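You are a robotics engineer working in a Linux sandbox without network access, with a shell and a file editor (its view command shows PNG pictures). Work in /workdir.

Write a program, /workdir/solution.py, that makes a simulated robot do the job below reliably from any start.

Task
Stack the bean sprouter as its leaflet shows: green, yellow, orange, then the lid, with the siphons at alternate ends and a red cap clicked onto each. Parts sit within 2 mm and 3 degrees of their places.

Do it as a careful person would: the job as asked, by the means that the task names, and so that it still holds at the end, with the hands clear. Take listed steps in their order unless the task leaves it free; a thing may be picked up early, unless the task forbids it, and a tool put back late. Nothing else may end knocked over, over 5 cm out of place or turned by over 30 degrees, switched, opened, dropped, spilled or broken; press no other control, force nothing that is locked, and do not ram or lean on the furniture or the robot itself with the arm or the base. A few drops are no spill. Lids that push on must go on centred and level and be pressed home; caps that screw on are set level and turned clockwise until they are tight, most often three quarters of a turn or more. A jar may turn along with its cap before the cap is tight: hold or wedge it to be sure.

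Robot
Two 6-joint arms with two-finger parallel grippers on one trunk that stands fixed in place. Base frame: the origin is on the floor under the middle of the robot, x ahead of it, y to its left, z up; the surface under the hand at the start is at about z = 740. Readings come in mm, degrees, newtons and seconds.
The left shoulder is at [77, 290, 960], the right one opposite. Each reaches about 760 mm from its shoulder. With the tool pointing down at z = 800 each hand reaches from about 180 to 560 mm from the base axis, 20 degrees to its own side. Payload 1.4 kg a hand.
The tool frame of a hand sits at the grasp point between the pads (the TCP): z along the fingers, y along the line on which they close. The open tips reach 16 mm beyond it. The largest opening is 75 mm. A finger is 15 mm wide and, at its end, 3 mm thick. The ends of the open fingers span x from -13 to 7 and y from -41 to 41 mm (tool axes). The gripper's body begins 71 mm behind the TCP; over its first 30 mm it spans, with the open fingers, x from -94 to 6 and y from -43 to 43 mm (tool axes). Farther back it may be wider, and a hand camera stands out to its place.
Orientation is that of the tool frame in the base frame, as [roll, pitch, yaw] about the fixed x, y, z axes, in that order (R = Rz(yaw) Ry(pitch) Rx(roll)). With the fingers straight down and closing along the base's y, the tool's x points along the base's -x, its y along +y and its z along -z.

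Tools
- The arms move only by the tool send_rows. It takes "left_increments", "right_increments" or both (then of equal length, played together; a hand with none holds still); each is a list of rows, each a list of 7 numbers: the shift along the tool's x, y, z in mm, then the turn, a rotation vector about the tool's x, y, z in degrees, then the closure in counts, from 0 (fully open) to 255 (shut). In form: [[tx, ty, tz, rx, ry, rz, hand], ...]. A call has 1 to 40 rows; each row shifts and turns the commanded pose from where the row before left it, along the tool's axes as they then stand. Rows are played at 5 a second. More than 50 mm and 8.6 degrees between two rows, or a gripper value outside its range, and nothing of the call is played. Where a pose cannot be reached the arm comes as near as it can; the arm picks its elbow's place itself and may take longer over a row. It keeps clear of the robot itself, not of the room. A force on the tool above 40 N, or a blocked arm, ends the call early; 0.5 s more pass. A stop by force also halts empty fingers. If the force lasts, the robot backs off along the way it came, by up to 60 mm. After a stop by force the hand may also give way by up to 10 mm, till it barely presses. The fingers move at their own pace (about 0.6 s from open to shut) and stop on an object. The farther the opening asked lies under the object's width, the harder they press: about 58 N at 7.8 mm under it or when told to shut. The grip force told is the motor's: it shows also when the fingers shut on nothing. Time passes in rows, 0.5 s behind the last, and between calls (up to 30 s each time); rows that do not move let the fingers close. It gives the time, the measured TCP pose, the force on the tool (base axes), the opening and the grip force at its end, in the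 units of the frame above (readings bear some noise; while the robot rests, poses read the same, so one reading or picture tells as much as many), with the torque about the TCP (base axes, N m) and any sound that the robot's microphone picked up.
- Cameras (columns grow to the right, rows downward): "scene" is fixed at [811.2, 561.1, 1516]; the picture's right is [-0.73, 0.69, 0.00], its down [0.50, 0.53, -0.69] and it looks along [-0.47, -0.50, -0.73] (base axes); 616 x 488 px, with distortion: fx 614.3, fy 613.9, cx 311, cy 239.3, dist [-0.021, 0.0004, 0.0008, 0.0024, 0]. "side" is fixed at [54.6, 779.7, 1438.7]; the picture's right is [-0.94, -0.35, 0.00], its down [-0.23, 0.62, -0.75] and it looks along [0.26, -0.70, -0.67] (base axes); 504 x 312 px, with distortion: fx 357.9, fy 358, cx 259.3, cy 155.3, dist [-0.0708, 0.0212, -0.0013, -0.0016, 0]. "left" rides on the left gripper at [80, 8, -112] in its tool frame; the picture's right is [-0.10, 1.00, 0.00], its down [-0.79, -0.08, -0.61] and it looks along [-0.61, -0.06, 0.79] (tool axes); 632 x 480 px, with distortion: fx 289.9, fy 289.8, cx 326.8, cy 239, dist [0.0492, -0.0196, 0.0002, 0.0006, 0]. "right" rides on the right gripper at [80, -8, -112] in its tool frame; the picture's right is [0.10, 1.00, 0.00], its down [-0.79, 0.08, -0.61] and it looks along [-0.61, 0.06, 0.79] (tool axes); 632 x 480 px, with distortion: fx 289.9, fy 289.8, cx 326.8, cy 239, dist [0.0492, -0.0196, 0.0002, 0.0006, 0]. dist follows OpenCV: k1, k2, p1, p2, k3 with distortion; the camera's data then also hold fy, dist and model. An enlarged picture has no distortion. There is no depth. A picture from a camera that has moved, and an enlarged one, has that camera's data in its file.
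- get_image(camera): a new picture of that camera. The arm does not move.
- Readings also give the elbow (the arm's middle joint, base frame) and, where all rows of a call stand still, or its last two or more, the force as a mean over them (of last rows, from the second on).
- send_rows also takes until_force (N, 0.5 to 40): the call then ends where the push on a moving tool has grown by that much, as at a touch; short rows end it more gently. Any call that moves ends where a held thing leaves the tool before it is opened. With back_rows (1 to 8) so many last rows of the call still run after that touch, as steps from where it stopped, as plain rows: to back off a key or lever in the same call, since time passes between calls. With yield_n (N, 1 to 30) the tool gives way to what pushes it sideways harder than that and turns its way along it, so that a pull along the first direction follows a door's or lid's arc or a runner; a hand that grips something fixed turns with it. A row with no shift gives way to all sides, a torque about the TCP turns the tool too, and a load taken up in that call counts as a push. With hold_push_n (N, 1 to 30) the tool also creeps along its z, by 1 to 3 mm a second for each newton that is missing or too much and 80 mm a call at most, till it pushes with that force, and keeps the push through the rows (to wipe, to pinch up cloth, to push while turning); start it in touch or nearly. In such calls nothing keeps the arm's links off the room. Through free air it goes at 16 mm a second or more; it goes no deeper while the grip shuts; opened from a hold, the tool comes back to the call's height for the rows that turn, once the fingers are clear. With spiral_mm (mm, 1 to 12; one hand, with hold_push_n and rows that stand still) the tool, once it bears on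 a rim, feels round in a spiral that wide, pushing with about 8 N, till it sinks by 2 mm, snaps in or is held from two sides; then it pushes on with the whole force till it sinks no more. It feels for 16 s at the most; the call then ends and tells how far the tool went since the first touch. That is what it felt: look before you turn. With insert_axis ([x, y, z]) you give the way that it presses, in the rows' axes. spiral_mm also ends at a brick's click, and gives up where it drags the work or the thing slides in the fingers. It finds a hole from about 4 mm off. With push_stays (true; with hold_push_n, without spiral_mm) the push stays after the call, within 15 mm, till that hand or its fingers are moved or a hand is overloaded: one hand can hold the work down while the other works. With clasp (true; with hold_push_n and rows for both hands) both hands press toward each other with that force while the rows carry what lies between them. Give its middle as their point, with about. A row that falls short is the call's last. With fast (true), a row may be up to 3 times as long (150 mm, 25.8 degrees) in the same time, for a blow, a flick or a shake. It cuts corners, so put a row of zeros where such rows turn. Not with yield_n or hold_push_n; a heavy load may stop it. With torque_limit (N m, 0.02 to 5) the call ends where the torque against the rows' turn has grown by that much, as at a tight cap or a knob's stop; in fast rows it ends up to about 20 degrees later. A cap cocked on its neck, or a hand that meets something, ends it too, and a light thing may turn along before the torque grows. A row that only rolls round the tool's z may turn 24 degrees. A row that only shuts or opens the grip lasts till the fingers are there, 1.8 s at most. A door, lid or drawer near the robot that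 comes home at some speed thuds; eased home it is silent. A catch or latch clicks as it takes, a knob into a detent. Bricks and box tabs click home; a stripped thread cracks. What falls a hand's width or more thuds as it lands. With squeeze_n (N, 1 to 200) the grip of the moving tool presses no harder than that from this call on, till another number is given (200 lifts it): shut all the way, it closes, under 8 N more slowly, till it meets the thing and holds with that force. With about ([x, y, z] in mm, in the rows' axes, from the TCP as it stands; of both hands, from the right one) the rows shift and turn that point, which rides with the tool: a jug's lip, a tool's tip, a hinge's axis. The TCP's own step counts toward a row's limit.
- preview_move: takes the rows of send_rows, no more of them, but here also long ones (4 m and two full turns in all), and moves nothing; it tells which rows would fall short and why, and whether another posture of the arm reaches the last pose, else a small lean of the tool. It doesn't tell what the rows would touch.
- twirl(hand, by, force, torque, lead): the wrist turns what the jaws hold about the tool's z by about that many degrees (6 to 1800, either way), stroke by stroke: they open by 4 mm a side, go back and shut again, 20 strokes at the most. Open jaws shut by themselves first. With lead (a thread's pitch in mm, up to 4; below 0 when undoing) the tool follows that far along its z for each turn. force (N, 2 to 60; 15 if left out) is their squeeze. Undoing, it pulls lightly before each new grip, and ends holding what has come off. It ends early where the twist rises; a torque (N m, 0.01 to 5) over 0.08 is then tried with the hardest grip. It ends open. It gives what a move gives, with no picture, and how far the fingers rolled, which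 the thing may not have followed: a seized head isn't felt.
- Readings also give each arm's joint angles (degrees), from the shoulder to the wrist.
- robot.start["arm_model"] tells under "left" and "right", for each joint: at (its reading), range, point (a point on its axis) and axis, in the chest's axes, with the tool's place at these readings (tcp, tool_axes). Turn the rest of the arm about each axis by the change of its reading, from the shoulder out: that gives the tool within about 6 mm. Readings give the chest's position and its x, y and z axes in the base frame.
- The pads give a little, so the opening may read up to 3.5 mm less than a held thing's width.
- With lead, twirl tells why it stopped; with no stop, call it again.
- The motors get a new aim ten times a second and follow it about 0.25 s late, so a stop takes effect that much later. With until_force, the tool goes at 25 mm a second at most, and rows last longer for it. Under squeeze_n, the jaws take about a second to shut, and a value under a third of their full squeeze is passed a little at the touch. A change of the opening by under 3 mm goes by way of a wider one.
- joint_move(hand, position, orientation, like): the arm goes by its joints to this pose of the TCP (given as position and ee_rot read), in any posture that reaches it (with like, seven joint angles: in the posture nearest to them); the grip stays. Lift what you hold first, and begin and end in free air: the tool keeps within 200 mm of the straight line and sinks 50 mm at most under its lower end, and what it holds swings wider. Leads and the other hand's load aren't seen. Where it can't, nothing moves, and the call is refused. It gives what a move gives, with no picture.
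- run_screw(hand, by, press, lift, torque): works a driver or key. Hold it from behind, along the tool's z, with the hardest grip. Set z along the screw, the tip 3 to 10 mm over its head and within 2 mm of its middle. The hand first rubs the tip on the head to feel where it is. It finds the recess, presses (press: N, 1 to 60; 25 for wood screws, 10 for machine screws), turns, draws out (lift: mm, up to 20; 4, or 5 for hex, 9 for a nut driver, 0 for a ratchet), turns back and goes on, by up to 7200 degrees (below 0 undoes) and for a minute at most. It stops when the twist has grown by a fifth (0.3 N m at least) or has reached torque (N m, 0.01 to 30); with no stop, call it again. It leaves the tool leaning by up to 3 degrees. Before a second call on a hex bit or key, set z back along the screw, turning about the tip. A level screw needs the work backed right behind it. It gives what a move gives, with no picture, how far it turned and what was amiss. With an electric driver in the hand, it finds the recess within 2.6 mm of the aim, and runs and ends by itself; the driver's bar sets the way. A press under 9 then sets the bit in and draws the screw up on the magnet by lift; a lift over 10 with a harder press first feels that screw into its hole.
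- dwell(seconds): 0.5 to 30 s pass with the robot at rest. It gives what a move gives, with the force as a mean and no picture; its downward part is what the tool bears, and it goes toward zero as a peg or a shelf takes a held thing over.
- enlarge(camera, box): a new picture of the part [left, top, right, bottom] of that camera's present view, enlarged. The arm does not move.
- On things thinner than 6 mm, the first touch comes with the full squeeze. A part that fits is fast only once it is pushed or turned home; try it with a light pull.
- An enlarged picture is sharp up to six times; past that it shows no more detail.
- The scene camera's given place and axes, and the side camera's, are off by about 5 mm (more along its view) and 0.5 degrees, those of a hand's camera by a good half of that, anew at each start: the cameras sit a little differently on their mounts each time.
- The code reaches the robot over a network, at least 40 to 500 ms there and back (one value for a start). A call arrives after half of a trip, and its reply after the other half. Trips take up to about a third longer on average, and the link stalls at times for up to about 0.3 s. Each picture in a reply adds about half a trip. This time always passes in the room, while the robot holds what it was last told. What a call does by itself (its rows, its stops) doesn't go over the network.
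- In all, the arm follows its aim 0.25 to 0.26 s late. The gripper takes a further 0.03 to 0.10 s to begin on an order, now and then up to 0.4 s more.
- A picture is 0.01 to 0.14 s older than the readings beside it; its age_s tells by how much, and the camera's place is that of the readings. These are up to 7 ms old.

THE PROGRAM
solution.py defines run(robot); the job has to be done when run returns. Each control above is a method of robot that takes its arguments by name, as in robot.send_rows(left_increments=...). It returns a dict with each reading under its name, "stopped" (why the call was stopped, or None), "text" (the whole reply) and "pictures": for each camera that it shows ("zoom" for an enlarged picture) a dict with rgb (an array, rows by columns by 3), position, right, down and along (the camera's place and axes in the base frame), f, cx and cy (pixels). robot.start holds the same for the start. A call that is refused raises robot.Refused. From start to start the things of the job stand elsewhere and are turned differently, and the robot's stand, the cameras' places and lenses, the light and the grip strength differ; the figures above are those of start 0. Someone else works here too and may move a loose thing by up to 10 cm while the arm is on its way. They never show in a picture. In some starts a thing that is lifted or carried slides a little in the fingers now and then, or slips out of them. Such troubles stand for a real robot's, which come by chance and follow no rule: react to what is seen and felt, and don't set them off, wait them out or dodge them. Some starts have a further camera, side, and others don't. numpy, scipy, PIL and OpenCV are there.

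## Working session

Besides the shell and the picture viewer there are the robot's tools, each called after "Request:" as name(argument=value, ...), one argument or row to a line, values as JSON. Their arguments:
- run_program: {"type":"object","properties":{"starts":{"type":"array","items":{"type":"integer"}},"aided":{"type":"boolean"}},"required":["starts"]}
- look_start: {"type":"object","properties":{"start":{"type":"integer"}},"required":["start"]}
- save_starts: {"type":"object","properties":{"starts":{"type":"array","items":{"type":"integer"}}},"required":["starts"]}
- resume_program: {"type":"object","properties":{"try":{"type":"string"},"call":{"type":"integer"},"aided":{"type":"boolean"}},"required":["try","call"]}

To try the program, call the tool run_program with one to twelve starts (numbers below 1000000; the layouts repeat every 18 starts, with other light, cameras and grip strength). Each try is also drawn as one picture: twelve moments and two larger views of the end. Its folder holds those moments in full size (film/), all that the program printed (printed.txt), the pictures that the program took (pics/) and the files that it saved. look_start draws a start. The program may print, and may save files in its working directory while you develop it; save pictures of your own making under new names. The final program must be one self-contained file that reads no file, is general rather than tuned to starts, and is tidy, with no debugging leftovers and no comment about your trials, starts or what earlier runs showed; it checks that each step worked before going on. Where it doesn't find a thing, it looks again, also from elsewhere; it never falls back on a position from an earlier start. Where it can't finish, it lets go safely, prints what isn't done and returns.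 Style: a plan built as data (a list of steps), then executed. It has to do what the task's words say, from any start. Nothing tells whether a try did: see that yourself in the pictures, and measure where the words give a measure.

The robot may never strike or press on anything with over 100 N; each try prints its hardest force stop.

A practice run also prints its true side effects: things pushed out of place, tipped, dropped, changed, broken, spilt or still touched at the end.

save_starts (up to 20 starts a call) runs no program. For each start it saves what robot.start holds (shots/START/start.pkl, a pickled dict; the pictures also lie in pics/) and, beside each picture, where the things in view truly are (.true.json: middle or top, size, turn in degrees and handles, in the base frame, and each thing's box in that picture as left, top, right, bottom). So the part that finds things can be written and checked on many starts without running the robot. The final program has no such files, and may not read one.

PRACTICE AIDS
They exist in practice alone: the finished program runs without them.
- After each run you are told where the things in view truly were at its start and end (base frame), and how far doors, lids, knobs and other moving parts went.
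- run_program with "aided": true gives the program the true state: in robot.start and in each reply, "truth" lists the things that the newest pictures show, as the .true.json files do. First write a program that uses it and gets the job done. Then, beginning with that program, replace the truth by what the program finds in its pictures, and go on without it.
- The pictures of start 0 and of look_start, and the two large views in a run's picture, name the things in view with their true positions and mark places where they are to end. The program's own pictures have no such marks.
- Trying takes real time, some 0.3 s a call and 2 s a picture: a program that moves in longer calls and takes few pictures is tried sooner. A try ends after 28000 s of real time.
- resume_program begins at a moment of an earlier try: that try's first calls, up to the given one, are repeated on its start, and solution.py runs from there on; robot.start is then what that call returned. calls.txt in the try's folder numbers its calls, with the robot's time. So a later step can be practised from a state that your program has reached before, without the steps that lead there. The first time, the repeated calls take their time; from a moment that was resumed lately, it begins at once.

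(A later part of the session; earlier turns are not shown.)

```bash
cd /workdir && sed -n 1,520p solution.py
```

```text
"""Stacks the bean sprouter: three trays with their siphon caps, then the lid.

Lengths are in mm and angles in degrees; poses are 4 x 4 matrices.  A part's
frame lies in the middle of its underside, with x toward the siphon.

The arms' readings are too coarse for the job, so every part is lined up by
sight: its edges are fitted in the pictures, and a filter turns the fits into
the poses of the parts and the errors of the joints and the cameras.
"""
import copy
import itertools
import math
from collections import namedtuple

import cv2
import numpy as np
from numpy.linalg import norm
from scipy import ndimage
from scipy.spatial.distance import cdist
from scipy.spatial.transform import Rotation

HANDS = ("left", "right")
TRAYS = ("green", "yellow", "orange")
CAPS = ("cap 1", "cap 2", "cap 3")
PARTS = TRAYS + ("dish", "lid") + CAPS

# The table, the parts and the leaflet.
TABLE = 740.0
HALF = np.array([75.0, 55.0])
WALL = 3.0
ROUNDING = 0.25
LID_GLOW = (0.45, 0.72)
FOOT = 8.0
FOOT_INSET = 5.2
DISH_FOOT = 2.5
TOP = {"green": 44.0, "yellow": 44.0, "orange": 44.0, "dish": 46.0, "lid": 11.0, "cap": 21.0}
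FLOOR = {"green": 11.0, "yellow": 11.0, "orange": 11.0, "dish": 8.0, "lid": 11.0}
HANDLE = np.array([25.0, 7.5, 32.0])
SIPHON = np.array([42.0, 0.0, 26.0])
SIPHON_PROFILE = ((3.95, 11.0), (3.95, 25.2), (3.2, 26.0))
CAP_RADIUS = 8.0
CAP_PROFILE = ((8.0, 0.0), (8.0, 18.5), (6.0, 21.0))
CAP_SEAT = 12.0
ENTRY = {"cap": SIPHON[2] - CAP_SEAT, **{kind: FOOT for kind in TRAYS + ("lid",)}}
LEAFLET_WIDTH = 420.0

# The hands.
FINGER_OUTLINE = ((-38.7, 0, -30), (-7.9, 0, 16), (5.8, 0, 16), (5.8, 2.8, 16), (5.8, 7.5, -10.6), (5.8, 21.5, -44))
WRIST_MOTOR = 80.0
OPEN = 75.0

# The way of working.
WIDE = 22.0  # spare opening of the fingers to take a part
LOOSE = 12.0  # spare opening to let it go
HOVER = 36.0  # height from which a part or its seat is approached
CELL = 4.0  # grid of the pictures laid on the table
PROBES = 14  # tries at a seat with one grasp
ATTEMPTS = 14  # grasps for one step

Step = namedtuple("Step", "part base")
PLAN = [
    Step("green", "dish"),
    Step("cap", "green"),
    Step("yellow", "green"),
    Step("cap", "yellow"),
    Step("orange", "yellow"),
    Step("cap", "orange"),
    Step("lid", "orange"),
]


class Trouble(Exception):
    """Something went otherwise than planned."""


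class Blocked(Trouble):
    """A hand has no way to where it should go."""


def kind_of(name):
    return name.split()[0]


def other(hand):
    return HANDS[hand == "left"]


# ---------------------------------------------------------------- geometry

def pose(R=np.eye(3), p=(0, 0, 0)):
    T = np.eye(4)
    T[:3, :3], T[:3, 3] = R, p
    return T


def shift(x=0.0, y=0.0, z=0.0):
    return pose(p=(x, y, z))


def rotation(vector):
    return cv2.Rodrigues(np.radians(np.asarray(vector, float)))[0]


def rotvec(T):
    return Rotation.from_matrix(T[:3, :3]).as_rotvec(degrees=True)


def turn(x=0.0, y=0.0, z=0.0):
    return pose(rotation((x, y, z)))


def inv(T):
    return pose(T[:3, :3].T, -T[:3, :3].T @ T[:3, 3])


def apply(T, points):
    return np.asarray(points, float) @ T[:3, :3].T + T[:3, 3]


def from_vector(v):
    return pose(rotation(v[3:]), v[:3])


def to_vector(T):
    return np.concatenate([T[:3, 3], rotvec(T)])


def level(x, y, z, yaw):
    return pose(rotation((0, 0, yaw)), (x, y, z))


def yaw_of(T):
    return math.degrees(math.atan2(T[1, 0], T[0, 0]))


def tilt_of(T):
    return math.degrees(math.acos(np.clip(T[2, 2], -1, 1)))


def wrap(angle, period=360.0):
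    return (angle + period / 2) % period - period / 2


def unit(v):
    return v / (norm(v, axis=-1, keepdims=True) + 1e-12)


def adjoint(T):
    """Carries a small motion (mm, degrees) from the frame T to its parent."""
    A = np.zeros((6, 6))
    A[:3, :3] = A[3:, 3:] = T[:3, :3]
    A[:3, 3:] = np.radians(np.cross(T[:3, 3], T[:3, :3].T).T)
    return A


def spread(*sigmas):
    return np.diag(np.square(np.array(sigmas, float)))


def between(A, B, s):
    return pose(A[:3, :3] @ rotation(s * rotvec(inv(A) @ B)), (1 - s) * A[:3, 3] + s * B[:3, 3])


def hand_pose(position, yaw=0.0, lean=0.0):
    """Fingers down; the camera faces along yaw and the tips lean that way."""
    return level(*position, yaw) @ turn(y=180 - lean)


def raised(tool, height):
    """A tool pose drawn upward within the plane of its pads."""
    return shift(*height * unit((0, 0, 1) - tool[2, 1] * tool[:3, 1])) @ tool


def ramp(value, low, high):
    return np.clip((value - low) / (high - low), 0, 1)


def straight(A, B, step):
    """Poses after A up to B, at most step mm and a few degrees apart."""
    count = math.ceil(max(norm(B[:3, 3] - A[:3, 3]) / step, norm(rotvec(inv(A) @ B)) / 5) - 1e-3)
    return [between(A, B, (i + 1) / count) for i in range(count)]


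# ------------------------------------------------------------------ vision

Fit = namedtuple("Fit", "pose information support seen surprise")
RING = np.array([turn(z=angle)[:3, 0] for angle in range(0, 360, 30)])


class View:
    """A picture with its lens, the camera's pose and a mask of what is hidden."""

    def __init__(self, picture, camera=None):
        self.camera = camera
        self.rgb = picture["rgb"].astype(np.float32)
        self.size = np.array(self.rgb.shape[1::-1])
        self.focal = np.array([picture["f"], picture.get("fy", picture["f"])])
        self.centre = np.array([picture["cx"], picture["cy"]]) - 0.5
        self.dist = np.array(picture.get("dist", np.zeros(5)), float)
        u, _, vt = np.linalg.svd(np.array([picture[k] for k in ("right", "down", "along")]).T)
        self.pose = pose(u @ vt, picture["position"])
        self.hidden = np.zeros(self.rgb.shape[:2], np.uint8)
        self.tones = {}

    def pixels(self, local):
        xy = np.clip(local[..., :2] / np.maximum(local[..., 2:], 1.0), -20, 20)
        x, y = xy[..., 0], xy[..., 1]
        k1, k2, p1, p2, k3 = self.dist
        r = np.minimum(x * x + y * y, 2.2)
        gain = 1 + r * (k1 + r * (k2 + r * k3))
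        bent = np.stack([x * gain + 2 * p1 * x * y + p2 * (r + 2 * x * x),
                         y * gain + 2 * p2 * x * y + p1 * (r + 2 * y * y)], -1)
        return bent * self.focal + self.centre

    def project(self, points):
        return self.pixels(apply(inv(self.pose), points))

    def ray(self, pixel):
        flat = ((np.asarray(pixel, float) - self.centre) / self.focal).reshape(1, 1, 2)
        return self.pose[:3, :3] @ unit(np.append(cv2.undistortPoints(flat, np.eye(3), self.dist), 1))

    def on_plane(self, pixel, z):
        ray = self.ray(pixel)
        return self.pose[:3, 3] + ray * (z - self.pose[2, 3]) / min(ray[2], -0.02)

    def scale(self, point):
        """Pixels to the millimetre at a point."""
        return self.focal[0] / max(apply(inv(self.pose), point)[2], 40.0)

    def sample(self, image, pixels, outside=0.0):
        flat = pixels.reshape(-1, pixels.shape[-2], 2).astype(np.float32)
        values = cv2.remap(image, flat, None, cv2.INTER_LINEAR, borderValue=outside)
        return values.reshape(pixels.shape[:-1] + image.shape[2:])

    def shows(self, pixels):
        return self.sample(self.hidden, pixels, 255) == 0

    def hide(self, points, margin=2.0):
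        """Masks the convex hull of the points."""
        hull = cv2.convexHull(np.round(self.project(points)).astype(np.int32))
        cv2.fillConvexPoly(self.hidden, hull, 255)
        width = 2 * margin * self.scale(np.mean(points, 0))
        cv2.polylines(self.hidden, [hull], True, 255, int(np.clip(width, 1, 200)))

    def tone(self, kind):
        """A picture that is higher by about 1 on a part's colour than on the table."""
        if kind not in self.tones:
            red, green, blue = np.log(cv2.GaussianBlur(self.rgb, (0, 0), 0.6) + 6).transpose(2, 0, 1)
            a, b = red - green, green - blue
            if kind == "green":
                tone = ramp(-a, -0.05, 0.3) * ramp(b, -0.05, 0.12)
            elif kind == "yellow":
                tone = ramp(b - a, 0.08, 0.5) * ramp(a, -0.15, 0.0) * ramp(a, 0.6, 0.4)
            elif kind == "orange":
                tone = ramp(a + 0.4 * b, 0.35, 0.95) * ramp(a, 0.25, 0.42) * ramp(a - b, 0.55, 0.3)
            elif kind == "red":
                tone = ramp(a - b, 0.12, 0.55) * ramp(a, 0.2, 0.45)
            elif kind == "cap":
                tone = a
            elif kind == "siphon":
                tone = 3 * blue - 1.5 * np.maximum(red, green)
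            elif kind == "fingers":
                tone = ramp(np.maximum(red, green), 5.0, 4.0) * ramp(np.hypot(a, b), 0.6, 0.15)
            else:
                tone = ramp(blue, 3.7, 5.3) * ramp(np.hypot(a, b), 0.45, 0.1)
            self.tones[kind] = tone.astype(np.float32)
        return self.tones[kind]


def corners(kind, grow=0.0):
    half = (np.full(2, CAP_RADIUS) if kind == "cap" else HALF) + grow
    return np.array(list(itertools.product((-half[0], half[0]), (-half[1], half[1]), (0, TOP[kind]))))


def box_edges(eye, kind, seated=False, covered=False):
    """Edge samples seen from the eye: points, tangents, outward ways, whether on the outline, weights."""
    top, bottom = TOP[kind], DISH_FOOT if kind == "dish" else FOOT
    glow, lift = LID_GLOW if kind == "lid" else (0.0, 0.0)
    up = np.array([0.0, 0.0, 1.0])
    edges = []

    def add(middle, tangent, half, outward, outline, weight=1.0):
        points = middle + lift * up + np.linspace(-half, half, 30)[:, None] * tangent
        edges.append([points] + [np.repeat([v], len(points), 0) for v in (tangent, outward, outline, weight)])

    normals = np.array([[1.0, 0, 0], [0, 1, 0], [-1, 0, 0], [0, -1, 0]])
    slopes = (normals @ eye - np.tile(HALF, 2)) / max(eye[2] - top, 1.0)
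    facing = slopes > 0.015
    for i, n in enumerate(normals):
        along, out, half = normals[(i + 1) % 4], HALF[i % 2] + glow, HALF[(i + 1) % 2] + glow
        if facing[i] and not seated and slopes[i] * bottom > FOOT_INSET + 1:
            add(n * (out - FOOT_INSET) + 2.5 * ROUNDING * up, along, half - 6, n - up, True, 0.4)
        elif facing[i]:
            add(n * out + (bottom + 2.5 * ROUNDING) * up, along, half - 6, n - up, True, 0.5)
        if kind != "lid" and facing[i] != facing[(i + 1) % 4]:
            add(n * out + along * half + up * (top + bottom) / 2, up, (top - bottom) / 2 - 3, n + along, True)
        if covered and facing.any():
            continue
        if not facing[i]:
            add(n * out + up * top, along, half - 3, n + up, True)
        elif kind != "lid" or slopes[i] > 1.2:
            add(n * out + up * top - ROUNDING * (n + up), along, half - 3, n, False, 0.7)
        if kind != "lid":
            add(n * (out - WALL + ROUNDING) + up * top, along, half - 7, -n, False, 0.7)
    return [np.concatenate(column) for column in zip(*edges)]


def round_edges(eye, profile, centre=(0, 0, 0)):
    """Samples of the outline of a cylinder with a bevelled top, in the form of box_edges."""
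    up, eye = np.array([0.0, 0.0, 1.0]), eye - centre
    ahead = math.atan2(eye[1], eye[0])
    angles = ahead + np.radians(np.arange(3, 360, 6))
    radial = np.stack([np.cos(angles), np.sin(angles), 0 * angles], 1)
    faces = [0 * radial - up, radial, radial + 0.8 * up, 0 * radial + up]
    edges = []
    for (radius, height), lower, upper in zip(profile, faces, faces[1:]):
        points = radius * radial + height * up
        on = np.sum((eye - points) * lower, 1) * np.sum((eye - points) * upper, 1) < 0
        edges.append([points[on], np.cross(up, radial)[on], (lower + upper)[on]])
    (radius, low), (_, high), _ = profile
    for side in (-1, 1) if norm(eye[:2]) > 0.15 * norm(eye) else ():
        angle = ahead + side * math.acos(min(radius / norm(eye[:2]), 1))
        out = np.tile([math.cos(angle), math.sin(angle), 0], (20, 1))
        edges.append([radius * out + np.linspace(low + 1, high - 1, 20)[:, None] * up, 0 * out + up, out])
    points, tangents, outward = (np.concatenate(column) for column in zip(*edges))
    return points + centre, tangents, outward, np.ones(len(points), bool), np.ones(len(points))


def cap_rests():
    """The ways in which a cap may rest on a point: upright, on its head, on its side."""
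    lying = [level(0, 0, CAP_RADIUS, yaw) @ turn(y=90) @ shift(z=-TOP["cap"] / 2) for yaw in range(0, 360, 45)]
    return [pose(), shift(z=TOP["cap"]) @ turn(y=180)] + lying


def box_rests():
    """Ways in which a fallen tray or lid may be propped up on other things."""
    tilts = [(0, 0, 0), *(14 * RING[::3]), *(27 * RING)]
    return [shift(z=20) @ turn(*tilt) @ shift(z=-20) for tilt in tilts]


def finger_edges(eye):
    """Samples of the open fingers' outline as the hand's own camera sees it, in the form of box_edges."""
    edges = []
    for side in (-1, 1):
        outline = (np.array(FINGER_OUTLINE) + (0, OPEN / 2, 0)) * (1, side, 1)
        for a, b in zip(outline, outline[1:]):
            points = a + np.linspace(0.15, 0.85, 12)[:, None] * (b - a)
            edges.append([points, 0 * points + unit(b - a), side * unit(np.cross(b - a, points - eye))])
    points, tangents, outward = (np.concatenate(column) for column in zip(*edges))
    return points, tangents, outward, np.ones(len(points), bool), np.ones(len(points))


def edge_scores(view, kind, pixels, normals, outline, glossy, steps, sharp):
    """For each sample and step along its normal: how much of an edge there is (1 is clear), and if it is in view.

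    Sharp edges count on the outline and inside it; else only the fall of the part's colour does.
    A glossy face may glare, so that at its edge the colour rises instead.
    """
    pad = 4
    steps = np.pad(steps, pad, "reflect", reflect_type="odd")
    lines = pixels[:, None] + steps[None, :, None] * normals[:, None]
    strips = [lines + side * normals[:, None, ::-1] * (1, -1) for side in (-1.5, 0, 1.5)]
    tone = np.mean([view.sample(view.tone(kind), strip) for strip in strips], 0)
    free = ndimage.minimum_filter1d(view.shows(lines), 2 * pad + 1, axis=1)[:, pad:-pad]
    fall = ndimage.correlate1d(tone, np.r_[np.ones(pad), 0, -np.ones(pad)] / pad, axis=1)[:, pad:-pad]
    fall[glossy] = np.abs(fall[glossy])
    if not sharp:
        return 4 * fall * outline[:, None], free
    colour = np.mean([view.sample(view.rgb, strip) for strip in strips], 0)
    brightness = ndimage.uniform_filter1d(colour.mean(2, keepdims=True), 19, 1)[:, pad:-pad] + 20
    slope = (colour[:, pad - 1:-pad - 1] - colour[:, pad + 1:-pad + 1]) / brightness
    return np.where(outline[:, None], 8 * norm(slope, axis=2) * ramp(fall, 0.0, 0.12), 14 * slope.mean(2)), free


def nearest_edges(scores, free, steps):
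    """For each sample: how far along its normal the picture's edge lies, and how clear it is."""
    best = np.argmax(scores * free * (1 - 0.4 * (steps / steps[-1]) ** 2), 1)
    rows, inner = np.arange(len(best)), np.clip(best, 1, len(steps) - 2)
    before, peak, after = (scores[rows, inner + k] for k in (-1, 0, 1))
    fraction = np.clip(0.5 * (before - after) / np.minimum(before - 2 * peak + after, -1e-6), -1, 1)
    clarity = ramp(peak, 0.25, 1) * (best == inner) * free[rows, inner - 1] * free[rows, inner + 1]
    return steps[inner] + fraction * (steps[1] - steps[0]), clarity


def likeliest_step(scores, weights, steps, J, prior, drift):
    """Searches at random, ever more finely, for the change of pose that lays most samples on edges."""
    random, rows = np.random.default_rng(0), np.arange(len(J))
    peaks = np.tanh(np.maximum(scores, 0) / 1.5) * (scores == ndimage.maximum_filter1d(scores, 5, 1))
    best = np.zeros((1, 6))
    for blur in np.geomspace(steps[-1] / 2.5, 1, 10):
        distances = np.arange(-int(3 * blur), int(3 * blur) + 1)
        field = np.max([np.roll(peaks, k, 1) * (1 - abs(k) / (3 * blur + 1)) for k in distances], 0)
        field -= 0.7 * field.mean(1, keepdims=True)
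        field[:, [0, -1]] = 0
        scatter = np.linalg.inv(4 * J.T @ (weights[:, None] * J) / (weights.sum() + 1) / blur ** 2 + prior)
        jumps = random.multivariate_normal(np.zeros(6), scatter, 600, method="cholesky")
        tries = np.vstack([best, random.choice(best, 600) + jumps])
        cells = np.clip(2 * (tries @ J.T - steps[0]) + 0.5, 0, len(steps) - 1).astype(int)
        merit = field[rows, cells] @ weights - 0.5 * np.sum((tries + drift) @ prior * (tries + drift), 1)
        best = tries[np.argsort(-merit)[:20]]
    return best[0]


def fit_pose(view, kind, guess, doubt, start, reach, blocks=(), balls=np.zeros((0, 4)), state=()):
    """Fits the edges within reach mm of start, for a part expected at guess with the covariance doubt."""
    edges = {"cap": lambda eye: round_edges(eye, CAP_PROFILE),
             "siphon": lambda eye: round_edges(eye, SIPHON_PROFILE, SIPHON * (1, 1, 0)),
             "fingers": finger_edges}.get(kind, lambda eye: box_edges(eye, kind, *state))
    small = kind in ("cap", "siphon")
    prior = np.linalg.inv(doubt + 1e-6 * np.eye(6))
    scale = view.scale(apply(start, (0, 0, TOP.get(kind, 0))))
    widest = float(np.clip(reach * scale, 6, 90))
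    stages = [("rough", width) for width in (widest, widest / 1.5, widest / 2.2) if width > 18]
    stages += [("search", min(widest, 18)), ("search", 6), ("fine", 2.5), ("fine", 2.5)]
    T = start
    for stage, width in stages:
        local = inv(view.pose) @ T
        points, tangents, outward, outline, weights = edges(inv(local)[:3, 3])
        pixels = view.pixels(apply(local, points))
        flow = np.stack([view.pixels(apply(local, points + 0.1 * e)) - pixels for e in np.eye(3)], -1) * 10
        normals = unit(np.einsum("nij,nj->ni", flow, tangents))[:, ::-1] * (1, -1)
        normals *= np.sign(np.einsum("ni,nij,nj->n", normals, flow, outward))[:, None]
        push = np.einsum("ni,nij->nj", normals, flow)
        J = np.hstack([push, np.radians(np.cross(points, push))])
        steps = np.linspace(-width, width, 41) if stage == "rough" else np.arange(-int(2 * width), 2 * width + 0.1) / 2
        glossy = (kind == "cap") & (points[:, 2] == TOP["cap"])
        scores, free = edge_scores(view, kind, pixels, normals, outline, glossy, steps, stage != "rough")
        seen = free[:, len(steps) // 2] & in_sight(view.pose[:3, 3], apply(T, points), blocks, balls)
        if seen.mean() < 0.08:
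            return Fit(T, np.zeros((6, 6)), 0.0, 0.0, 0.0)
        drift, step, counted = to_vector(inv(guess) @ T), np.zeros(6), np.where(outline, 1.0, 0.5)
        if stage == "search":
            step = likeliest_step((scores * free)[seen], counted[seen], steps, J[seen], prior, drift)
        else:
            offset, clarity = nearest_edges(scores, free, steps)
            noise = max(math.hypot(1.2, scale * (0.15 if small else 0.8)), width / 2.5)
            for tolerance in (0.8, 0.5, 0.3, 0.25, 0.2):
                w = weights * clarity * seen / (1 + ((offset - J @ step) / (tolerance * width)) ** 2) / noise ** 2
                information = J.T @ (w[:, None] * J)
                step = np.linalg.solve(information + prior, J.T @ (w * offset) - prior @ drift)
        T = T @ from_vector(step)
    hit = (np.abs(offset - J @ step) < max(0.8, (0.35 if small else 0.55) * scale ** 0.75)) & (clarity > 0.2)
    support = (counted * hit)[seen].sum() / max(counted[seen].sum(), 1.0)
    return Fit(T, information, support, seen.mean(), math.sqrt(drift @ prior @ drift))


def plan_view(view, image, z, yaw=0.0):
    """The picture laid on the plane at height z, on a grid turned by yaw, and the grid's points."""
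    steps = np.arange(-640, 641, CELL)
    grid = np.stack(np.meshgrid(steps, steps, indexing="ij") + (np.zeros((len(steps),) * 2),), -1)
    points = apply(level(450, 50, z, yaw), grid)
    pixels = view.project(points)
    return view.sample(image, pixels), view.shows(pixels), points


def turned(image, yaw):
    middle = (image.shape[0] - 1) / 2
    return cv2.warpAffine(image.astype(np.float32), cv2.getRotationMatrix2D((middle, middle), -yaw, 1), image.shape)


def box_candidates(view, kind, z, count=4):
    """The level poses at height z whose outlines best match the part's colour."""
    planes = [plan_view(view, view.tone(kind), z + h) for h in (TOP[kind], FOOT)]
    points = planes[0][2]
    middle = points.mean((0, 1))
    steps = points[:, 0, 0] - middle[0]
    cells = np.round(HALF / CELL).astype(int)
    yaws = np.arange(0, 180, 5.0)
    scores = []
    for yaw in yaws:
        eye = apply(turn(z=-yaw), view.pose[:3, 3] - middle)
        top, bottom = (turned(np.where(seen, tone, np.nan), yaw) for tone, seen, _ in planes)
        score = 0
        for axis, sign in itertools.product((0, 1), (-1, 1)):
            facing = np.expand_dims(sign * (eye[axis] - steps) > 0, 1 - axis)
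            tone = np.where(facing, bottom, top)
            fall = np.nan_to_num(ramp(np.roll(tone, sign, axis) - np.roll(tone, -sign, axis), 0.04, 0.25), nan=0.25)
            fall = ndimage.maximum_filter1d(fall, 3, axis) + fall
            fall = ndimage.uniform_filter1d(fall, 2 * cells[1 - axis], 1 - axis)
            score = score + np.roll(fall, -sign * cells[axis], axis) / 8
        filled = cv2.blur(np.nan_to_num(ramp(top, 0.05, 0.3), nan=0.3), tuple(2 * cells[::-1]))
        scores.append(turned(score * ramp(filled, 0.3, 0.85), -yaw))
    best = np.max(scores, 0) * (points[..., 0] > 130) * (points[..., 0] < 800)
    peaks = np.argwhere((best == ndimage.maximum_filter(best, 17)) & (best > 0.3))
    peaks = sorted(map(tuple, peaks), key=lambda cell: -best[cell])[:count]
    return [level(*points[cell][:2], z, yaws[np.argmax([s[cell] for s in scores])]) for cell in peaks]


def red_spots(view):
    """The middle pixel and the area of each red patch."""
    mask = ndimage.binary_closing(view.tone("red") > 0.55) & (view.hidden == 0)
    _, _, stats, middles = cv2.connectedComponentsWithStats(mask.astype(np.uint8))
    return [(middle, area) for middle, area in zip(middles[1:], stats[1:, cv2.CC_STAT_AREA]) if area >= 12]


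def siphon_contrast(view, T):
    """How much whiter the picture is where the tray at T has its siphon than all round it."""
    middles = SIPHON + np.vstack([[0, 0, 0], 1.5 * RING])[:, None]
    white = np.log(view.rgb.min(2) + 20)
    inner, outer = (view.sample(white, view.project(apply(T, middles + r * RING))) for r in (1.5, 8.5))
    return float((inner.mean(1) - np.percentile(outer, 80, axis=1)).max())


def hole_contrast(view, T):
    """How much darker the picture is where the cap at T has its hole than all round it."""
    red = np.log(view.rgb[..., 0] + 10)
    inner, outer = (view.sample(red, view.project(apply(T, r * RING))) for r in (2.3, 6.1))
    return float(np.percentile(outer, 30) - inner.mean())


def leaflet_foot(view):
    """The middle of the leaflet's lower edge, with x away from the robot, and how well it matches."""
    red, green, _ = np.log(cv2.GaussianBlur(view.rgb, (0, 0), 0.6) + 6).transpose(2, 0, 1)
    half = round(LEAFLET_WIDTH / 2 / CELL)
    best = (None, 0.0)
    for yaw in np.arange(-15, 15.1, 1.5):
        colour, seen, points = plan_view(view, np.dstack([red - green, green]), TABLE, yaw)
        warmth = np.where(seen & (colour[..., 1] > 3.6), colour[..., 0], np.nan)
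        step = ramp(np.roll(warmth, 2, 0) - np.roll(warmth, -1, 0), 0.04, 0.13)
        edge = np.nan_to_num(step * ramp(np.roll(warmth, 4, 0), 0.1, 0.17), nan=0.35)
```

Request:
run_program(
  starts=[109,110,111,112,113,114,115,116,117,118,119,120],
)

```text
start 109: the program ran to its end; ended at 548 s after 548 calls; force stops 0; side effects: none; picture: runs/040_start109/film.png
truly, at the start (base frame, mm): sprouter drip dish middle [476.0, -39.0, 763.0], turned -167.0 degrees; green seed tray middle [293.0, 165.0, 762.0], turned -97.0 degrees; yellow seed tray middle [440.0, -337.0, 762.0], turned 178.0 degrees; orange seed tray middle [485.0, 204.0, 762.0], turned 108.0 degrees; sprouter lid middle [307.0, -167.0, 756.0], turned -95.0 degrees; siphon cap middle [235.0, 60.0, 750.0], turned -2.0 degrees; siphon cap middle [248.0, -13.0, 750.0], turned 37.0 degrees; siphon cap middle [323.0, 7.0, 750.0], turned -93.0 degrees; cone disc middle [354.0, -475.0, 771.0], turned -90.0 degrees; cone disc middle [264.0, -475.0, 771.0], turned -90.0 degrees; red sealing ring middle [454.0, -470.0, 761.0], turned -90.0 degrees; cone disc middle [354.0, -570.0, 771.0], turned -90.0 degrees; cone disc middle [264.0, -570.0, 771.0], turned -90.0 degrees; drying board middle [364.0, -570.0, 760.0], turned -90.0 degrees; drum hood middle [454.0, -570.0, 777.0], turned -90.0 degrees; white parting disc middle [354.0, -665.0, 781.0], turned -90.0 degrees
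truly, at the end (base frame, mm): sprouter drip dish middle [476.0, -39.0, 763.0], turned -167.0 degrees; green seed tray middle [477.0, -38.0, 800.0], turned 13.0 degrees; yellow seed tray middle [476.0, -39.0, 836.0], turned -167.0 degrees; orange seed tray middle [476.0, -39.0, 872.0], turned 13.0 degrees; sprouter lid middle [476.0, -39.0, 902.0], turned -167.0 degrees; siphon cap middle [517.0, -29.0, 873.0], turned -54.0 degrees; sprouter leaflet middle [695.0, -36.0, 873.0], turned -96.0 degrees
green onto dish: green not seen where expected
green on dish: 0.6 mm and 0.1 degrees off
cap on green: clicked
yellow on green: 0.2 mm and 0.2 degrees off
cap on yellow: clicked
orange on yellow: 0.2 mm and 0.0 degrees off
cap on orange: clicked
lid on orange: 0.5 mm and 0.1 degrees off
The sprouter is stacked.

start 110: the program ran to its end; ended at 710 s after 764 calls; force stops 0; side effects: none; picture: runs/040_start110/film.png
truly, at the start (base frame, mm): sprouter drip dish middle [550.0, 111.0, 763.0], turned 176.0 degrees; green seed tray middle [401.0, 333.0, 762.0], turned 97.0 degrees; yellow seed tray middle [622.0, -164.0, 762.0], turned -5.0 degrees; orange seed tray middle [565.0, 273.0, 762.0], turned 82.0 degrees; sprouter lid middle [446.0, -177.0, 756.0], turned -91.0 degrees; siphon cap middle [434.0, 47.0, 750.0], turned 173.0 degrees; siphon cap middle [351.0, 177.0, 750.0], turned 21.0 degrees; siphon cap middle [462.0, -6.0, 750.0], turned -63.0 degrees; cone disc middle [364.0, -375.0, 771.0], turned -90.0 degrees; cone disc middle [454.0, -375.0, 771.0], turned -90.0 degrees; cone disc middle [364.0, -470.0, 771.0], turned -90.0 degrees; red sealing ring middle [554.0, -370.0, 761.0], turned -90.0 degrees; cone disc middle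 [454.0, -470.0, 771.0], turned -90.0 degrees; drying board middle [464.0, -470.0, 760.0], turned -90.0 degrees; drum hood middle [554.0, -470.0, 777.0], turned -90.0 degrees
truly, at the end (base frame, mm): sprouter drip dish middle [550.0, 111.0, 763.0], turned 176.0 degrees; green seed tray middle [551.0, 111.0, 800.0], turned 176.0 degrees; yellow seed tray middle [551.0, 112.0, 836.0], turned -4.0 degrees; orange seed tray middle [551.0, 111.0, 872.0], turned 176.0 degrees; sprouter lid middle [550.0, 111.0, 902.0], turned -4.0 degrees; siphon cap middle [509.0, 115.0, 801.0], turned 18.0 degrees; siphon cap middle [509.0, 114.0, 873.0], turned 1.0 degrees; siphon cap middle [593.0, 109.0, 837.0], turned -84.0 degrees; cone disc middle [454.0, -375.0, 771.0], turned -90.0 degrees; sprouter leaflet middle [805.0, 164.0, 873.0], turned -78.0 degrees; red sealing ring middle [554.0, -370.0, 761.0], turned -90.0 degrees; cone disc middle [364.0, -375.0, 771.0], turned -90.0 degrees
green on dish: 0.8 mm and 0.2 degrees off
cap on green: clicked
yellow on green: 0.5 mm and 0.2 degrees off
cap on yellow: clicked
orange on yellow: 0.2 mm and 0.2 degrees off
cap onto orange: cap 3 not seen where expected
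cap on orange: clicked
lid on orange: 0.5 mm and 0.3 degrees off
The sprouter is stacked.

start 111: the program ran to its end; ended at 556 s after 467 calls; force stops 0; side effects: none; picture: runs/040_start111/film.png
truly, at the start (base frame, mm): sprouter drip dish middle [431.0, 76.0, 763.0], turned 92.0 degrees; green seed tray middle [273.0, 393.0, 762.0], turned 43.0 degrees; yellow seed tray middle [443.0, -117.0, 762.0], turned 73.0 degrees; orange seed tray middle [520.0, 419.0, 762.0], turned -157.0 degrees; sprouter lid middle [296.0, -115.0, 756.0], turned -89.0 degrees; siphon cap middle [272.0, 204.0, 750.0], turned 0.0 degrees; siphon cap middle [241.0, 164.0, 750.0], turned -29.0 degrees; siphon cap middle [304.0, 18.0, 750.0], turned 106.0 degrees; cone disc middle [354.0, -325.0, 771.0], turned -90.0 degrees; cone disc middle [264.0, -325.0, 771.0], turned -90.0 degrees; red sealing ring middle [454.0, -320.0, 761.0], turned -90.0 degrees; cone disc middle [354.0, -420.0, 771.0], turned -90.0 degrees; cone disc middle [264.0, -420.0, 771.0], turned -90.0 degrees; drying board middle [364.0, -420.0, 760.0], turned -90.0 degrees; drum hood middle [454.0, -420.0, 777.0], turned -90.0 degrees; sprouter leaflet middle [671.0, 80.0, 873.0], turned -85.0 degrees
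truly, at the end (base frame, mm): sprouter drip dish middle [431.0, 76.0, 763.0], turned 92.0 degrees; green seed tray middle [432.0, 76.0, 800.0], turned -88.0 degrees; yellow seed tray middle [432.0, 77.0, 836.0], turned 92.0 degrees; orange seed tray middle [432.0, 76.0, 872.0], turned -88.0 degrees; sprouter lid middle [431.0, 76.0, 902.0], turned -88.0 degrees; siphon cap middle [433.0, 34.0, 873.0], turned 61.0 degrees; siphon cap middle [431.0, 119.0, 837.0], turned -88.0 degrees; siphon cap middle [433.0, 34.0, 801.0], turned -57.0 degrees; sprouter leaflet middle [671.0, 80.0, 873.0], turned -85.0 degrees; cone disc middle [354.0, -325.0, 771.0], turned -90.0 degrees; cone disc middle [264.0, -325.0, 771.0], turned -90.0 degrees; red sealing ring middle [454.0, -320.0, 761.0], turned -90.0 degrees
green on dish: 0.4 mm and 0.0 degrees off
cap on green: clicked
yellow on green: 0.3 mm and 0.2 degrees off
cap on yellow: clicked
orange on yellow: 0.4 mm and 0.1 degrees off
cap on orange: clicked
lid onto orange: lid has left the fingers
lid on orange: 0.8 mm and 0.0 degrees off
The sprouter is stacked.

start 112: the program ran to its end; ended at 426 s after 430 calls; force stops 0; side effects: none; picture: runs/040_start112/film.png
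truly, at the start (base frame, mm): sprouter drip dish middle [474.0, 78.0, 763.0], turned 57.0 degrees; green seed tray middle [337.0, 329.0, 762.0], turned -48.0 degrees; yellow seed tray middle [492.0, -116.0, 762.0], turned -93.0 degrees; orange seed tray middle [522.0, 328.0, 762.0], turned 93.0 degrees; sprouter lid middle [333.0, -172.0, 756.0], turned -109.0 degrees; siphon cap middle [263.0, 93.0, 750.0], turned 89.0 degrees; siphon cap middle [306.0, 41.0, 750.0], turned 48.0 degrees; siphon cap middle [310.0, 167.0, 750.0], turned 114.0 degrees; cone disc middle [314.0, -375.0, 771.0], turned -90.0 degrees; cone disc middle [404.0, -375.0, 771.0], turned -90.0 degrees; red sealing ring middle [504.0, -370.0, 761.0], turned -90.0 degrees; cone disc middle [314.0, -470.0, 771.0], turned -90.0 degrees; cone disc middle [404.0, -470.0, 771.0], turned -90.0 degrees; drying board middle [414.0, -470.0, 760.0], turned -90.0 degrees; drum hood middle [504.0, -470.0, 777.0], turned -90.0 degrees; sprouter leaflet middle [718.0, 130.0, 873.0], turned -96.0 degrees
truly, at the end (base frame, mm): sprouter drip dish middle [474.0, 78.0, 763.0], turned 57.0 degrees; green seed tray middle [473.0, 78.0, 800.0], turned 58.0 degrees; yellow seed tray middle [474.0, 78.0, 836.0], turned -123.0 degrees; orange seed tray middle [473.0, 78.0, 872.0], turned 57.0 degrees; sprouter lid middle [473.0, 78.0, 902.0], turned -123.0 degrees; siphon cap middle [496.0, 114.0, 873.0], turned 116.0 degrees; siphon cap middle [496.0, 113.0, 801.0], turned -30.0 degrees; siphon cap middle [451.0, 42.0, 837.0], turned 140.0 degrees; sprouter leaflet middle [718.0, 130.0, 873.0], turned -96.0 degrees
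green on dish: 0.6 mm and 0.1 degrees off
cap on green: clicked
yellow on green: 0.3 mm and 0.1 degrees off
cap on yellow: clicked
orange on yellow: 0.6 mm and 0.1 degrees off
cap on orange: clicked
lid on orange: 0.3 mm and 0.1 degrees off
The sprouter is stacked.

start 113: the program ran to its end; ended at 576 s after 576 calls; force stops 0; side effects: none; picture: runs/040_start113/film.png
truly, at the start (base frame, mm): sprouter drip dish middle [455.0, 160.0, 763.0], turned 113.0 degrees; green seed tray middle [262.0, 373.0, 762.0], turned -100.0 degrees; yellow seed tray middle [488.0, -62.0, 762.0], turned 106.0 degrees; orange seed tray middle [471.0, 413.0, 762.0], turned -140.0 degrees; sprouter lid middle [282.0, -13.0, 756.0], turned 70.0 degrees; siphon cap middle [348.0, 219.0, 750.0], turned 166.0 degrees; siphon cap middle [246.0, 223.0, 750.0], turned -88.0 degrees; siphon cap middle [282.0, 111.0, 750.0], turned 22.0 degrees; cone disc middle [264.0, -275.0, 771.0], turned -90.0 degrees; cone disc middle [354.0, -275.0, 771.0], turned -90.0 degrees; red sealing ring middle [454.0, -270.0, 761.0], turned -90.0 degrees; cone disc middle [264.0, -370.0, 771.0], turned -90.0 degrees; sprouter leaflet middle [683.0, 240.0, 873.0], turned -91.0 degrees; cone disc middle [354.0, -370.0, 771.0], turned -90.0 degrees; drying board middle [364.0, -370.0, 760.0], turned -90.0 degrees; drum hood middle [454.0, -370.0, 777.0], turned -90.0 degrees
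truly, at the end (base frame, mm): sprouter drip dish middle [455.0, 160.0, 763.0], turned 113.0 degrees; green seed tray middle [455.0, 160.0, 800.0], turned -67.0 degrees; yellow seed tray middle [455.0, 160.0, 836.0], turned 113.0 degrees; orange seed tray middle [455.0, 160.0, 872.0], turned -66.0 degrees; sprouter lid middle [455.0, 159.0, 902.0], turned 114.0 degrees; siphon cap middle [471.0, 121.0, 801.0], turned 146.0 degrees; siphon cap middle [438.0, 199.0, 837.0], turned -124.0 degrees; siphon cap middle [472.0, 121.0, 873.0], turned 136.0 degrees; sprouter leaflet middle [683.0, 240.0, 873.0], turned -91.0 degrees; cone disc middle [354.0, -275.0, 771.0], turned -90.0 degrees; cone disc middle [264.0, -275.0, 771.0], turned -90.0 degrees; red sealing ring middle [454.0, -270.0, 761.0], turned -90.0 degrees
green on dish: 0.6 mm and 0.0 degrees off
cap on green: clicked
yellow on green: 0.7 mm and 0.0 degrees off
cap on yellow: clicked
orange on yellow: 0.4 mm and 0.1 degrees off
cap on orange: clicked
lid on orange: 0.9 mm and 0.1 degrees off
The sprouter is stacked.

start 114: the program ran to its end; ended at 715 s after 664 calls; force stops 0; side effects: none; picture: runs/040_start114/film.png
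truly, at the start (base frame, mm): sprouter drip dish middle [533.0, 99.0, 763.0], turned -159.0 degrees; green seed tray middle [382.0, 299.0, 762.0], turned 79.0 degrees; yellow seed tray middle [572.0, -232.0, 762.0], turned 26.0 degrees; orange seed tray middle [608.0, 293.0, 762.0], turned -17.0 degrees; sprouter lid middle [383.0, -233.0, 756.0], turned 82.0 degrees; siphon cap middle [416.0, 16.0, 750.0], turned -111.0 degrees; siphon cap middle [459.0, -65.0, 750.0], turned 95.0 degrees; siphon cap middle [506.0, -59.0, 750.0], turned -46.0 degrees; cone disc middle [364.0, -425.0, 771.0], turned -90.0 degrees; cone disc middle [454.0, -425.0, 771.0], turned -90.0 degrees; cone disc middle [364.0, -520.0, 771.0], turned -90.0 degrees; red sealing ring middle [554.0, -420.0, 761.0], turned -90.0 degrees; cone disc middle [454.0, -520.0, 771.0], turned -90.0 degrees; drying board middle [464.0, -520.0, 760.0], turned -90.0 degrees; drum hood middle [554.0, -520.0, 777.0], turned -90.0 degrees
truly, at the end (base frame, mm): sprouter drip dish middle [534.0, 99.0, 763.0], turned -159.0 degrees; green seed tray middle [534.0, 100.0, 800.0], turned -159.0 degrees; yellow seed tray middle [534.0, 99.0, 836.0], turned 21.0 degrees; orange seed tray middle [534.0, 99.0, 872.0], turned -159.0 degrees; sprouter lid middle [534.0, 99.0, 902.0], turned 21.0 degrees; sprouter leaflet middle [775.0, -13.0, 873.0], turned -89.0 degrees; cone disc middle [454.0, -425.0, 771.0], turned -90.0 degrees; red sealing ring middle [554.0, -420.0, 761.0], turned -90.0 degrees
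green on dish: 0.7 mm and 0.1 degrees off
cap on green: clicked
yellow on green: 0.9 mm and 0.1 degrees off
cap on yellow: clicked
orange on yellow: 0.2 mm and 0.2 degrees off
cap on orange: clicked
lid on orange: 0.4 mm and 0.1 degrees off
The sprouter is stacked.

start 115: the program ran to its end; ended at 685 s after 735 calls; force stops 0; side effects: none; picture: runs/040_start115/film.png
truly, at the start (base frame, mm): sprouter drip dish middle [504.0, -66.0, 763.0], turned -14.0 degrees; green seed tray middle [375.0, 230.0, 762.0], turned -95.0 degrees; yellow seed tray middle [580.0, -237.0, 762.0], turned -9.0 degrees; orange seed tray middle [535.0, 211.0, 762.0], turned -88.0 degrees; sprouter lid middle [353.0, -317.0, 756.0], turned 91.0 degrees; siphon cap middle [336.0, 70.0, 750.0], turned -157.0 degrees; siphon cap middle [340.0, 24.0, 750.0], turned -123.0 degrees; siphon cap middle [358.0, -150.0, 750.0], turned 54.0 degrees; cone disc middle [364.0, -475.0, 771.0], turned -90.0 degrees; cone disc middle [454.0, -475.0, 771.0], turned -90.0 degrees; cone disc middle [364.0, -570.0, 771.0], turned -90.0 degrees; red sealing ring middle [554.0, -470.0, 761.0], turned -90.0 degrees; cone disc middle [454.0, -570.0, 771.0], turned -90.0 degrees; drying board middle [464.0, -570.0, 760.0], turned -90.0 degrees; drum hood middle [554.0, -570.0, 777.0], turned -90.0 degrees
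truly, at the end (base frame, mm): sprouter drip dish middle [504.0, -65.0, 763.0], turned -14.0 degrees; green seed tray middle [505.0, -65.0, 800.0], turned 166.0 degrees; yellow seed tray middle [505.0, -65.0, 836.0], turned -15.0 degrees; orange seed tray middle [504.0, -65.0, 872.0], turned 165.0 degrees; sprouter lid middle [504.0, -65.0, 902.0], turned 166.0 degrees; siphon cap middle [546.0, -75.0, 837.0], turned 175.0 degrees; siphon cap middle [464.0, -55.0, 873.0], turned 178.0 degrees; siphon cap middle [464.0, -54.0, 801.0], turned 11.0 degrees; sprouter leaflet middle [777.0, 44.0, 873.0], turned -89.0 degrees
green on dish: 0.2 mm and 0.1 degrees off
cap on green: clicked
yellow on green: 0.8 mm and 0.0 degrees off
cap on yellow: clicked
orange on yellow: 0.4 mm and 0.2 degrees off
cap on orange: clicked
lid on orange: 0.2 mm and 0.2 degrees off
The sprouter is stacked.

start 116: the program ran to its end; ended at 452 s after 473 calls; force stops 0; side effects: none; picture: runs/040_start116/film.png
truly, at the start (base frame, mm): sprouter drip dish middle [449.0, 173.0, 763.0], turned -104.0 degrees; green seed tray middle [214.0, 423.0, 762.0], turned 79.0 degrees; yellow seed tray middle [435.0, -130.0, 762.0], turned -147.0 degrees; orange seed tray middle [414.0, 382.0, 762.0], turned 32.0 degrees; sprouter lid middle [230.0, -25.0, 756.0], turned 100.0 degrees; siphon cap middle [238.0, 224.0, 750.0], turned -39.0 degrees; siphon cap middle [233.0, 124.0, 750.0], turned 172.0 degrees; siphon cap middle [227.0, 179.0, 750.0], turned -49.0 degrees; cone disc middle [304.0, -325.0, 771.0], turned -90.0 degrees; cone disc middle [214.0, -325.0, 771.0], turned -90.0 degrees; sprouter leaflet middle [648.0, 178.0, 873.0], turned -89.0 degrees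; red sealing ring middle [404.0, -320.0, 761.0], turned -90.0 degrees; cone disc middle [304.0, -420.0, 771.0], turned -90.0 degrees; cone disc middle [214.0, -420.0, 771.0], turned -90.0 degrees; drying board middle [314.0, -420.0, 760.0], turned -90.0 degrees; drum hood middle [404.0, -420.0, 777.0], turned -90.0 degrees
truly, at the end (base frame, mm): sprouter drip dish middle [449.0, 173.0, 763.0], turned -104.0 degrees; green seed tray middle [449.0, 174.0, 800.0], turned 76.0 degrees; yellow seed tray middle [449.0, 173.0, 836.0], turned -104.0 degrees; orange seed tray middle [448.0, 173.0, 872.0], turned 76.0 degrees; sprouter lid middle [448.0, 172.0, 902.0], turned -104.0 degrees; siphon cap middle [459.0, 214.0, 801.0], turned -7.0 degrees; siphon cap middle [458.0, 214.0, 873.0], turned 143.0 degrees; siphon cap middle [439.0, 133.0, 837.0], turned 118.0 degrees; sprouter leaflet middle [648.0, 178.0, 873.0], turned -89.0 degrees; red sealing ring middle [404.0, -320.0, 761.0], turned -90.0 degrees
green on dish: 0.3 mm and 0.1 degrees off
cap on green: clicked
yellow on green: 0.3 mm and 0.0 degrees off
cap on yellow: clicked
orange on yellow: 0.6 mm and 0.2 degrees off
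cap on orange: clicked
lid on orange: 0.7 mm and 0.1 degrees off
The sprouter is stacked.

start 117: the program ran to its end; ended at 426 s after 441 calls; force stops 0; side effects: none; picture: runs/040_start117/film.png
truly, at the start (base frame, mm): sprouter drip dish middle [410.0, 157.0, 763.0], turned -43.0 degrees; green seed tray middle [325.0, 363.0, 762.0], turned 102.0 degrees; yellow seed tray middle [448.0, -45.0, 762.0], turned -95.0 degrees; orange seed tray middle [495.0, 403.0, 762.0], turned 89.0 degrees; sprouter lid middle [300.0, -81.0, 756.0], turned 96.0 degrees; siphon cap middle [209.0, 350.0, 750.0], turned 172.0 degrees; siphon cap middle [281.0, 218.0, 750.0], turned 142.0 degrees; siphon cap middle [240.0, 151.0, 750.0], turned 91.0 degrees; cone disc middle [264.0, -275.0, 771.0], turned -90.0 degrees; cone disc middle [354.0, -275.0, 771.0], turned -90.0 degrees; red sealing ring middle [454.0, -270.0, 761.0], turned -90.0 degrees; cone disc middle [264.0, -370.0, 771.0], turned -90.0 degrees; sprouter leaflet middle [687.0, 169.0, 873.0], turned -91.0 degrees; cone disc middle [354.0, -370.0, 771.0], turned -90.0 degrees; drying board middle [364.0, -370.0, 760.0], turned -90.0 degrees; drum hood middle [454.0, -370.0, 777.0], turned -90.0 degrees
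truly, at the end (base frame, mm): sprouter drip dish middle [410.0, 157.0, 763.0], turned -43.0 degrees; green seed tray middle [410.0, 157.0, 800.0], turned 136.0 degrees; yellow seed tray middle [410.0, 157.0, 836.0], turned -44.0 degrees; orange seed tray middle [410.0, 157.0, 872.0], turned 136.0 degrees; sprouter lid middle [410.0, 156.0, 902.0], turned 136.0 degrees; siphon cap middle [380.0, 186.0, 873.0], turned -9.0 degrees; siphon cap middle [379.0, 186.0, 801.0], turned 67.0 degrees; siphon cap middle [440.0, 128.0, 837.0], turned -104.0 degrees; cone disc middle [354.0, -275.0, 771.0], turned -90.0 degrees; red sealing ring middle [454.0, -270.0, 761.0], turned -90.0 degrees; cone disc middle [264.0, -275.0, 771.0], turned -90.0 degrees; sprouter leaflet middle [687.0, 169.0, 873.0], turned -91.0 degrees; drum hood middle [454.0, -370.0, 777.0], turned -90.0 degrees; cone disc middle [354.0, -370.0, 771.0], turned -90.0 degrees; drying board middle [364.0, -370.0, 760.0], turned -90.0 degrees; cone disc middle [264.0, -370.0, 771.0], turned -90.0 degrees
green on dish: 0.8 mm and 0.0 degrees off
cap on green: clicked
yellow on green: 0.4 mm and 0.1 degrees off
cap on yellow: clicked
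orange on yellow: 0.3 mm and 0.3 degrees off
cap on orange: clicked
lid on orange: 0.3 mm and 0.4 degrees off
The sprouter is stacked.

start 118: the program ran to its end; ended at 573 s after 502 calls; force stops 0; side effects: none; picture: runs/040_start118/film.png
truly, at the start (base frame, mm): sprouter drip dish middle [427.0, 63.0, 763.0], turned 180.0 degrees; green seed tray middle [334.0, 263.0, 762.0], turned 79.0 degrees; yellow seed tray middle [525.0, -178.0, 762.0], turned -71.0 degrees; orange seed tray middle [529.0, 297.0, 762.0], turned -156.0 degrees; sprouter lid middle [327.0, -147.0, 756.0], turned -66.0 degrees; siphon cap middle [452.0, 156.0, 750.0], turned -48.0 degrees; siphon cap middle [313.0, 33.0, 750.0], turned -14.0 degrees; siphon cap middle [256.0, -1.0, 750.0], turned 45.0 degrees; cone disc middle [314.0, -375.0, 771.0], turned -90.0 degrees; cone disc middle [404.0, -375.0, 771.0], turned -90.0 degrees; red sealing ring middle [504.0, -370.0, 761.0], turned -90.0 degrees; cone disc middle [314.0, -470.0, 771.0], turned -90.0 degrees; cone disc middle [404.0, -470.0, 771.0], turned -90.0 degrees; drying board middle [414.0, -470.0, 760.0], turned -90.0 degrees; drum hood middle [504.0, -470.0, 777.0], turned -90.0 degrees
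truly, at the end (base frame, mm): sprouter drip dish middle [427.0, 63.0, 763.0], turned 180.0 degrees; green seed tray middle [428.0, 63.0, 800.0], turned 180.0 degrees; yellow seed tray middle [428.0, 63.0, 836.0], turned 0.0 degrees; orange seed tray middle [427.0, 64.0, 872.0], turned -180.0 degrees; sprouter lid middle [427.0, 63.0, 902.0], turned 0.0 degrees; siphon cap middle [386.0, 63.0, 801.0], turned -77.0 degrees; siphon cap middle [470.0, 63.0, 837.0], turned -14.0 degrees; siphon cap middle [385.0, 64.0, 873.0], turned -163.0 degrees; cone disc middle [404.0, -375.0, 771.0], turned -90.0 degrees; cone disc middle [314.0, -375.0, 771.0], turned -90.0 degrees; red sealing ring middle [504.0, -370.0, 761.0], turned -90.0 degrees; cone disc middle [404.0, -470.0, 771.0], turned -90.0 degrees
green on dish: 0.3 mm and 0.3 degrees off
cap on green: clicked
yellow on green: 0.5 mm and 0.1 degrees off
cap on yellow: clicked
orange on yellow: 0.7 mm and 0.0 degrees off
cap on orange: clicked
lid on orange: 0.8 mm and 0.1 degrees off
The sprouter is stacked.

start 119: the program ran to its end; ended at 597 s after 491 calls; force stops 0; side effects: none; picture: runs/040_start119/film.png
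truly, at the start (base frame, mm): sprouter drip dish middle [549.0, 212.0, 763.0], turned 63.0 degrees; green seed tray middle [419.0, 474.0, 762.0], turned 15.0 degrees; yellow seed tray middle [614.0, -81.0, 762.0], turned -161.0 degrees; orange seed tray middle [661.0, 430.0, 762.0], turned -179.0 degrees; sprouter lid middle [423.0, -85.0, 756.0], turned -118.0 degrees; siphon cap middle [395.0, 243.0, 750.0], turned 94.0 degrees; siphon cap middle [469.0, 70.0, 750.0], turned -60.0 degrees; siphon cap middle [430.0, 164.0, 750.0], turned -159.0 degrees; cone disc middle [414.0, -275.0, 771.0], turned -90.0 degrees; cone disc middle [504.0, -275.0, 771.0], turned -90.0 degrees; cone disc middle [414.0, -370.0, 771.0], turned -90.0 degrees; cone disc middle [504.0, -370.0, 771.0], turned -90.0 degrees; red sealing ring middle [604.0, -270.0, 761.0], turned -90.0 degrees
truly, at the end (base frame, mm): sprouter drip dish middle [549.0, 212.0, 763.0], turned 63.0 degrees; green seed tray middle [548.0, 211.0, 800.0], turned 64.0 degrees; yellow seed tray middle [548.0, 211.0, 836.0], turned -117.0 degrees; orange seed tray middle [549.0, 211.0, 872.0], turned 63.0 degrees; sprouter lid middle [548.0, 212.0, 902.0], turned -117.0 degrees; siphon cap middle [568.0, 249.0, 873.0], turned 51.0 degrees; siphon cap middle [529.0, 174.0, 837.0], turned 153.0 degrees; siphon cap middle [567.0, 249.0, 801.0], turned -156.0 degrees; sprouter leaflet middle [826.0, 117.0, 873.0], turned -92.0 degrees; cone disc middle [414.0, -275.0, 771.0], turned -90.0 degrees; cone disc middle [504.0, -275.0, 771.0], turned -90.0 degrees
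green on dish: 0.7 mm and 0.1 degrees off
cap on green: clicked
yellow on green: 0.7 mm and 0.0 degrees off
cap on yellow: clicked
orange on yellow: 0.1 mm and 0.2 degrees off
cap on orange: clicked
lid on orange: 0.8 mm and 0.0 degrees off
The sprouter is stacked.

start 120: the program ran to its end; ended at 505 s after 484 calls; force stops 0; side effects: none; picture: runs/040_start120/film.png
truly, at the start (base frame, mm): sprouter drip dish middle [515.0, 236.0, 763.0], turned -93.0 degrees; green seed tray middle [323.0, 369.0, 762.0], turned 48.0 degrees; yellow seed tray middle [535.0, -12.0, 762.0], turned 83.0 degrees; orange seed tray middle [515.0, 413.0, 762.0], turned 98.0 degrees; sprouter lid middle [350.0, -135.0, 756.0], turned 117.0 degrees; siphon cap middle [417.0, 247.0, 750.0], turned -96.0 degrees; siphon cap middle [529.0, 128.0, 750.0], turned -67.0 degrees; siphon cap middle [286.0, 122.0, 750.0], turned 157.0 degrees; cone disc middle [314.0, -325.0, 771.0], turned -90.0 degrees; cone disc middle [404.0, -325.0, 771.0], turned -90.0 degrees; red sealing ring middle [504.0, -320.0, 761.0], turned -90.0 degrees; cone disc middle [314.0, -420.0, 771.0], turned -90.0 degrees; cone disc middle [404.0, -420.0, 771.0], turned -90.0 degrees; drying board middle [414.0, -420.0, 760.0], turned -90.0 degrees
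truly, at the end (base frame, mm): sprouter drip dish middle [515.0, 235.0, 763.0], turned -93.0 degrees; green seed tray middle [515.0, 235.0, 800.0], turned -93.0 degrees; yellow seed tray middle [514.0, 235.0, 836.0], turned 87.0 degrees; orange seed tray middle [515.0, 235.0, 872.0], turned -93.0 degrees; sprouter lid middle [515.0, 235.0, 902.0], turned 87.0 degrees; siphon cap middle [516.0, 277.0, 837.0], turned -70.0 degrees; siphon cap middle [512.0, 193.0, 801.0], turned 109.0 degrees; siphon cap middle [513.0, 193.0, 873.0], turned -147.0 degrees; sprouter leaflet middle [748.0, 178.0, 873.0], turned -83.0 degrees
green on dish: 0.3 mm and 0.1 degrees off
cap on green: clicked
yellow on green: 0.4 mm and 0.1 degrees off
cap on yellow: clicked
orange on yellow: 0.7 mm and 0.1 degrees off
cap on orange: clicked
lid on orange: 0.5 mm and 0.1 degrees off
The sprouter is stacked.
```

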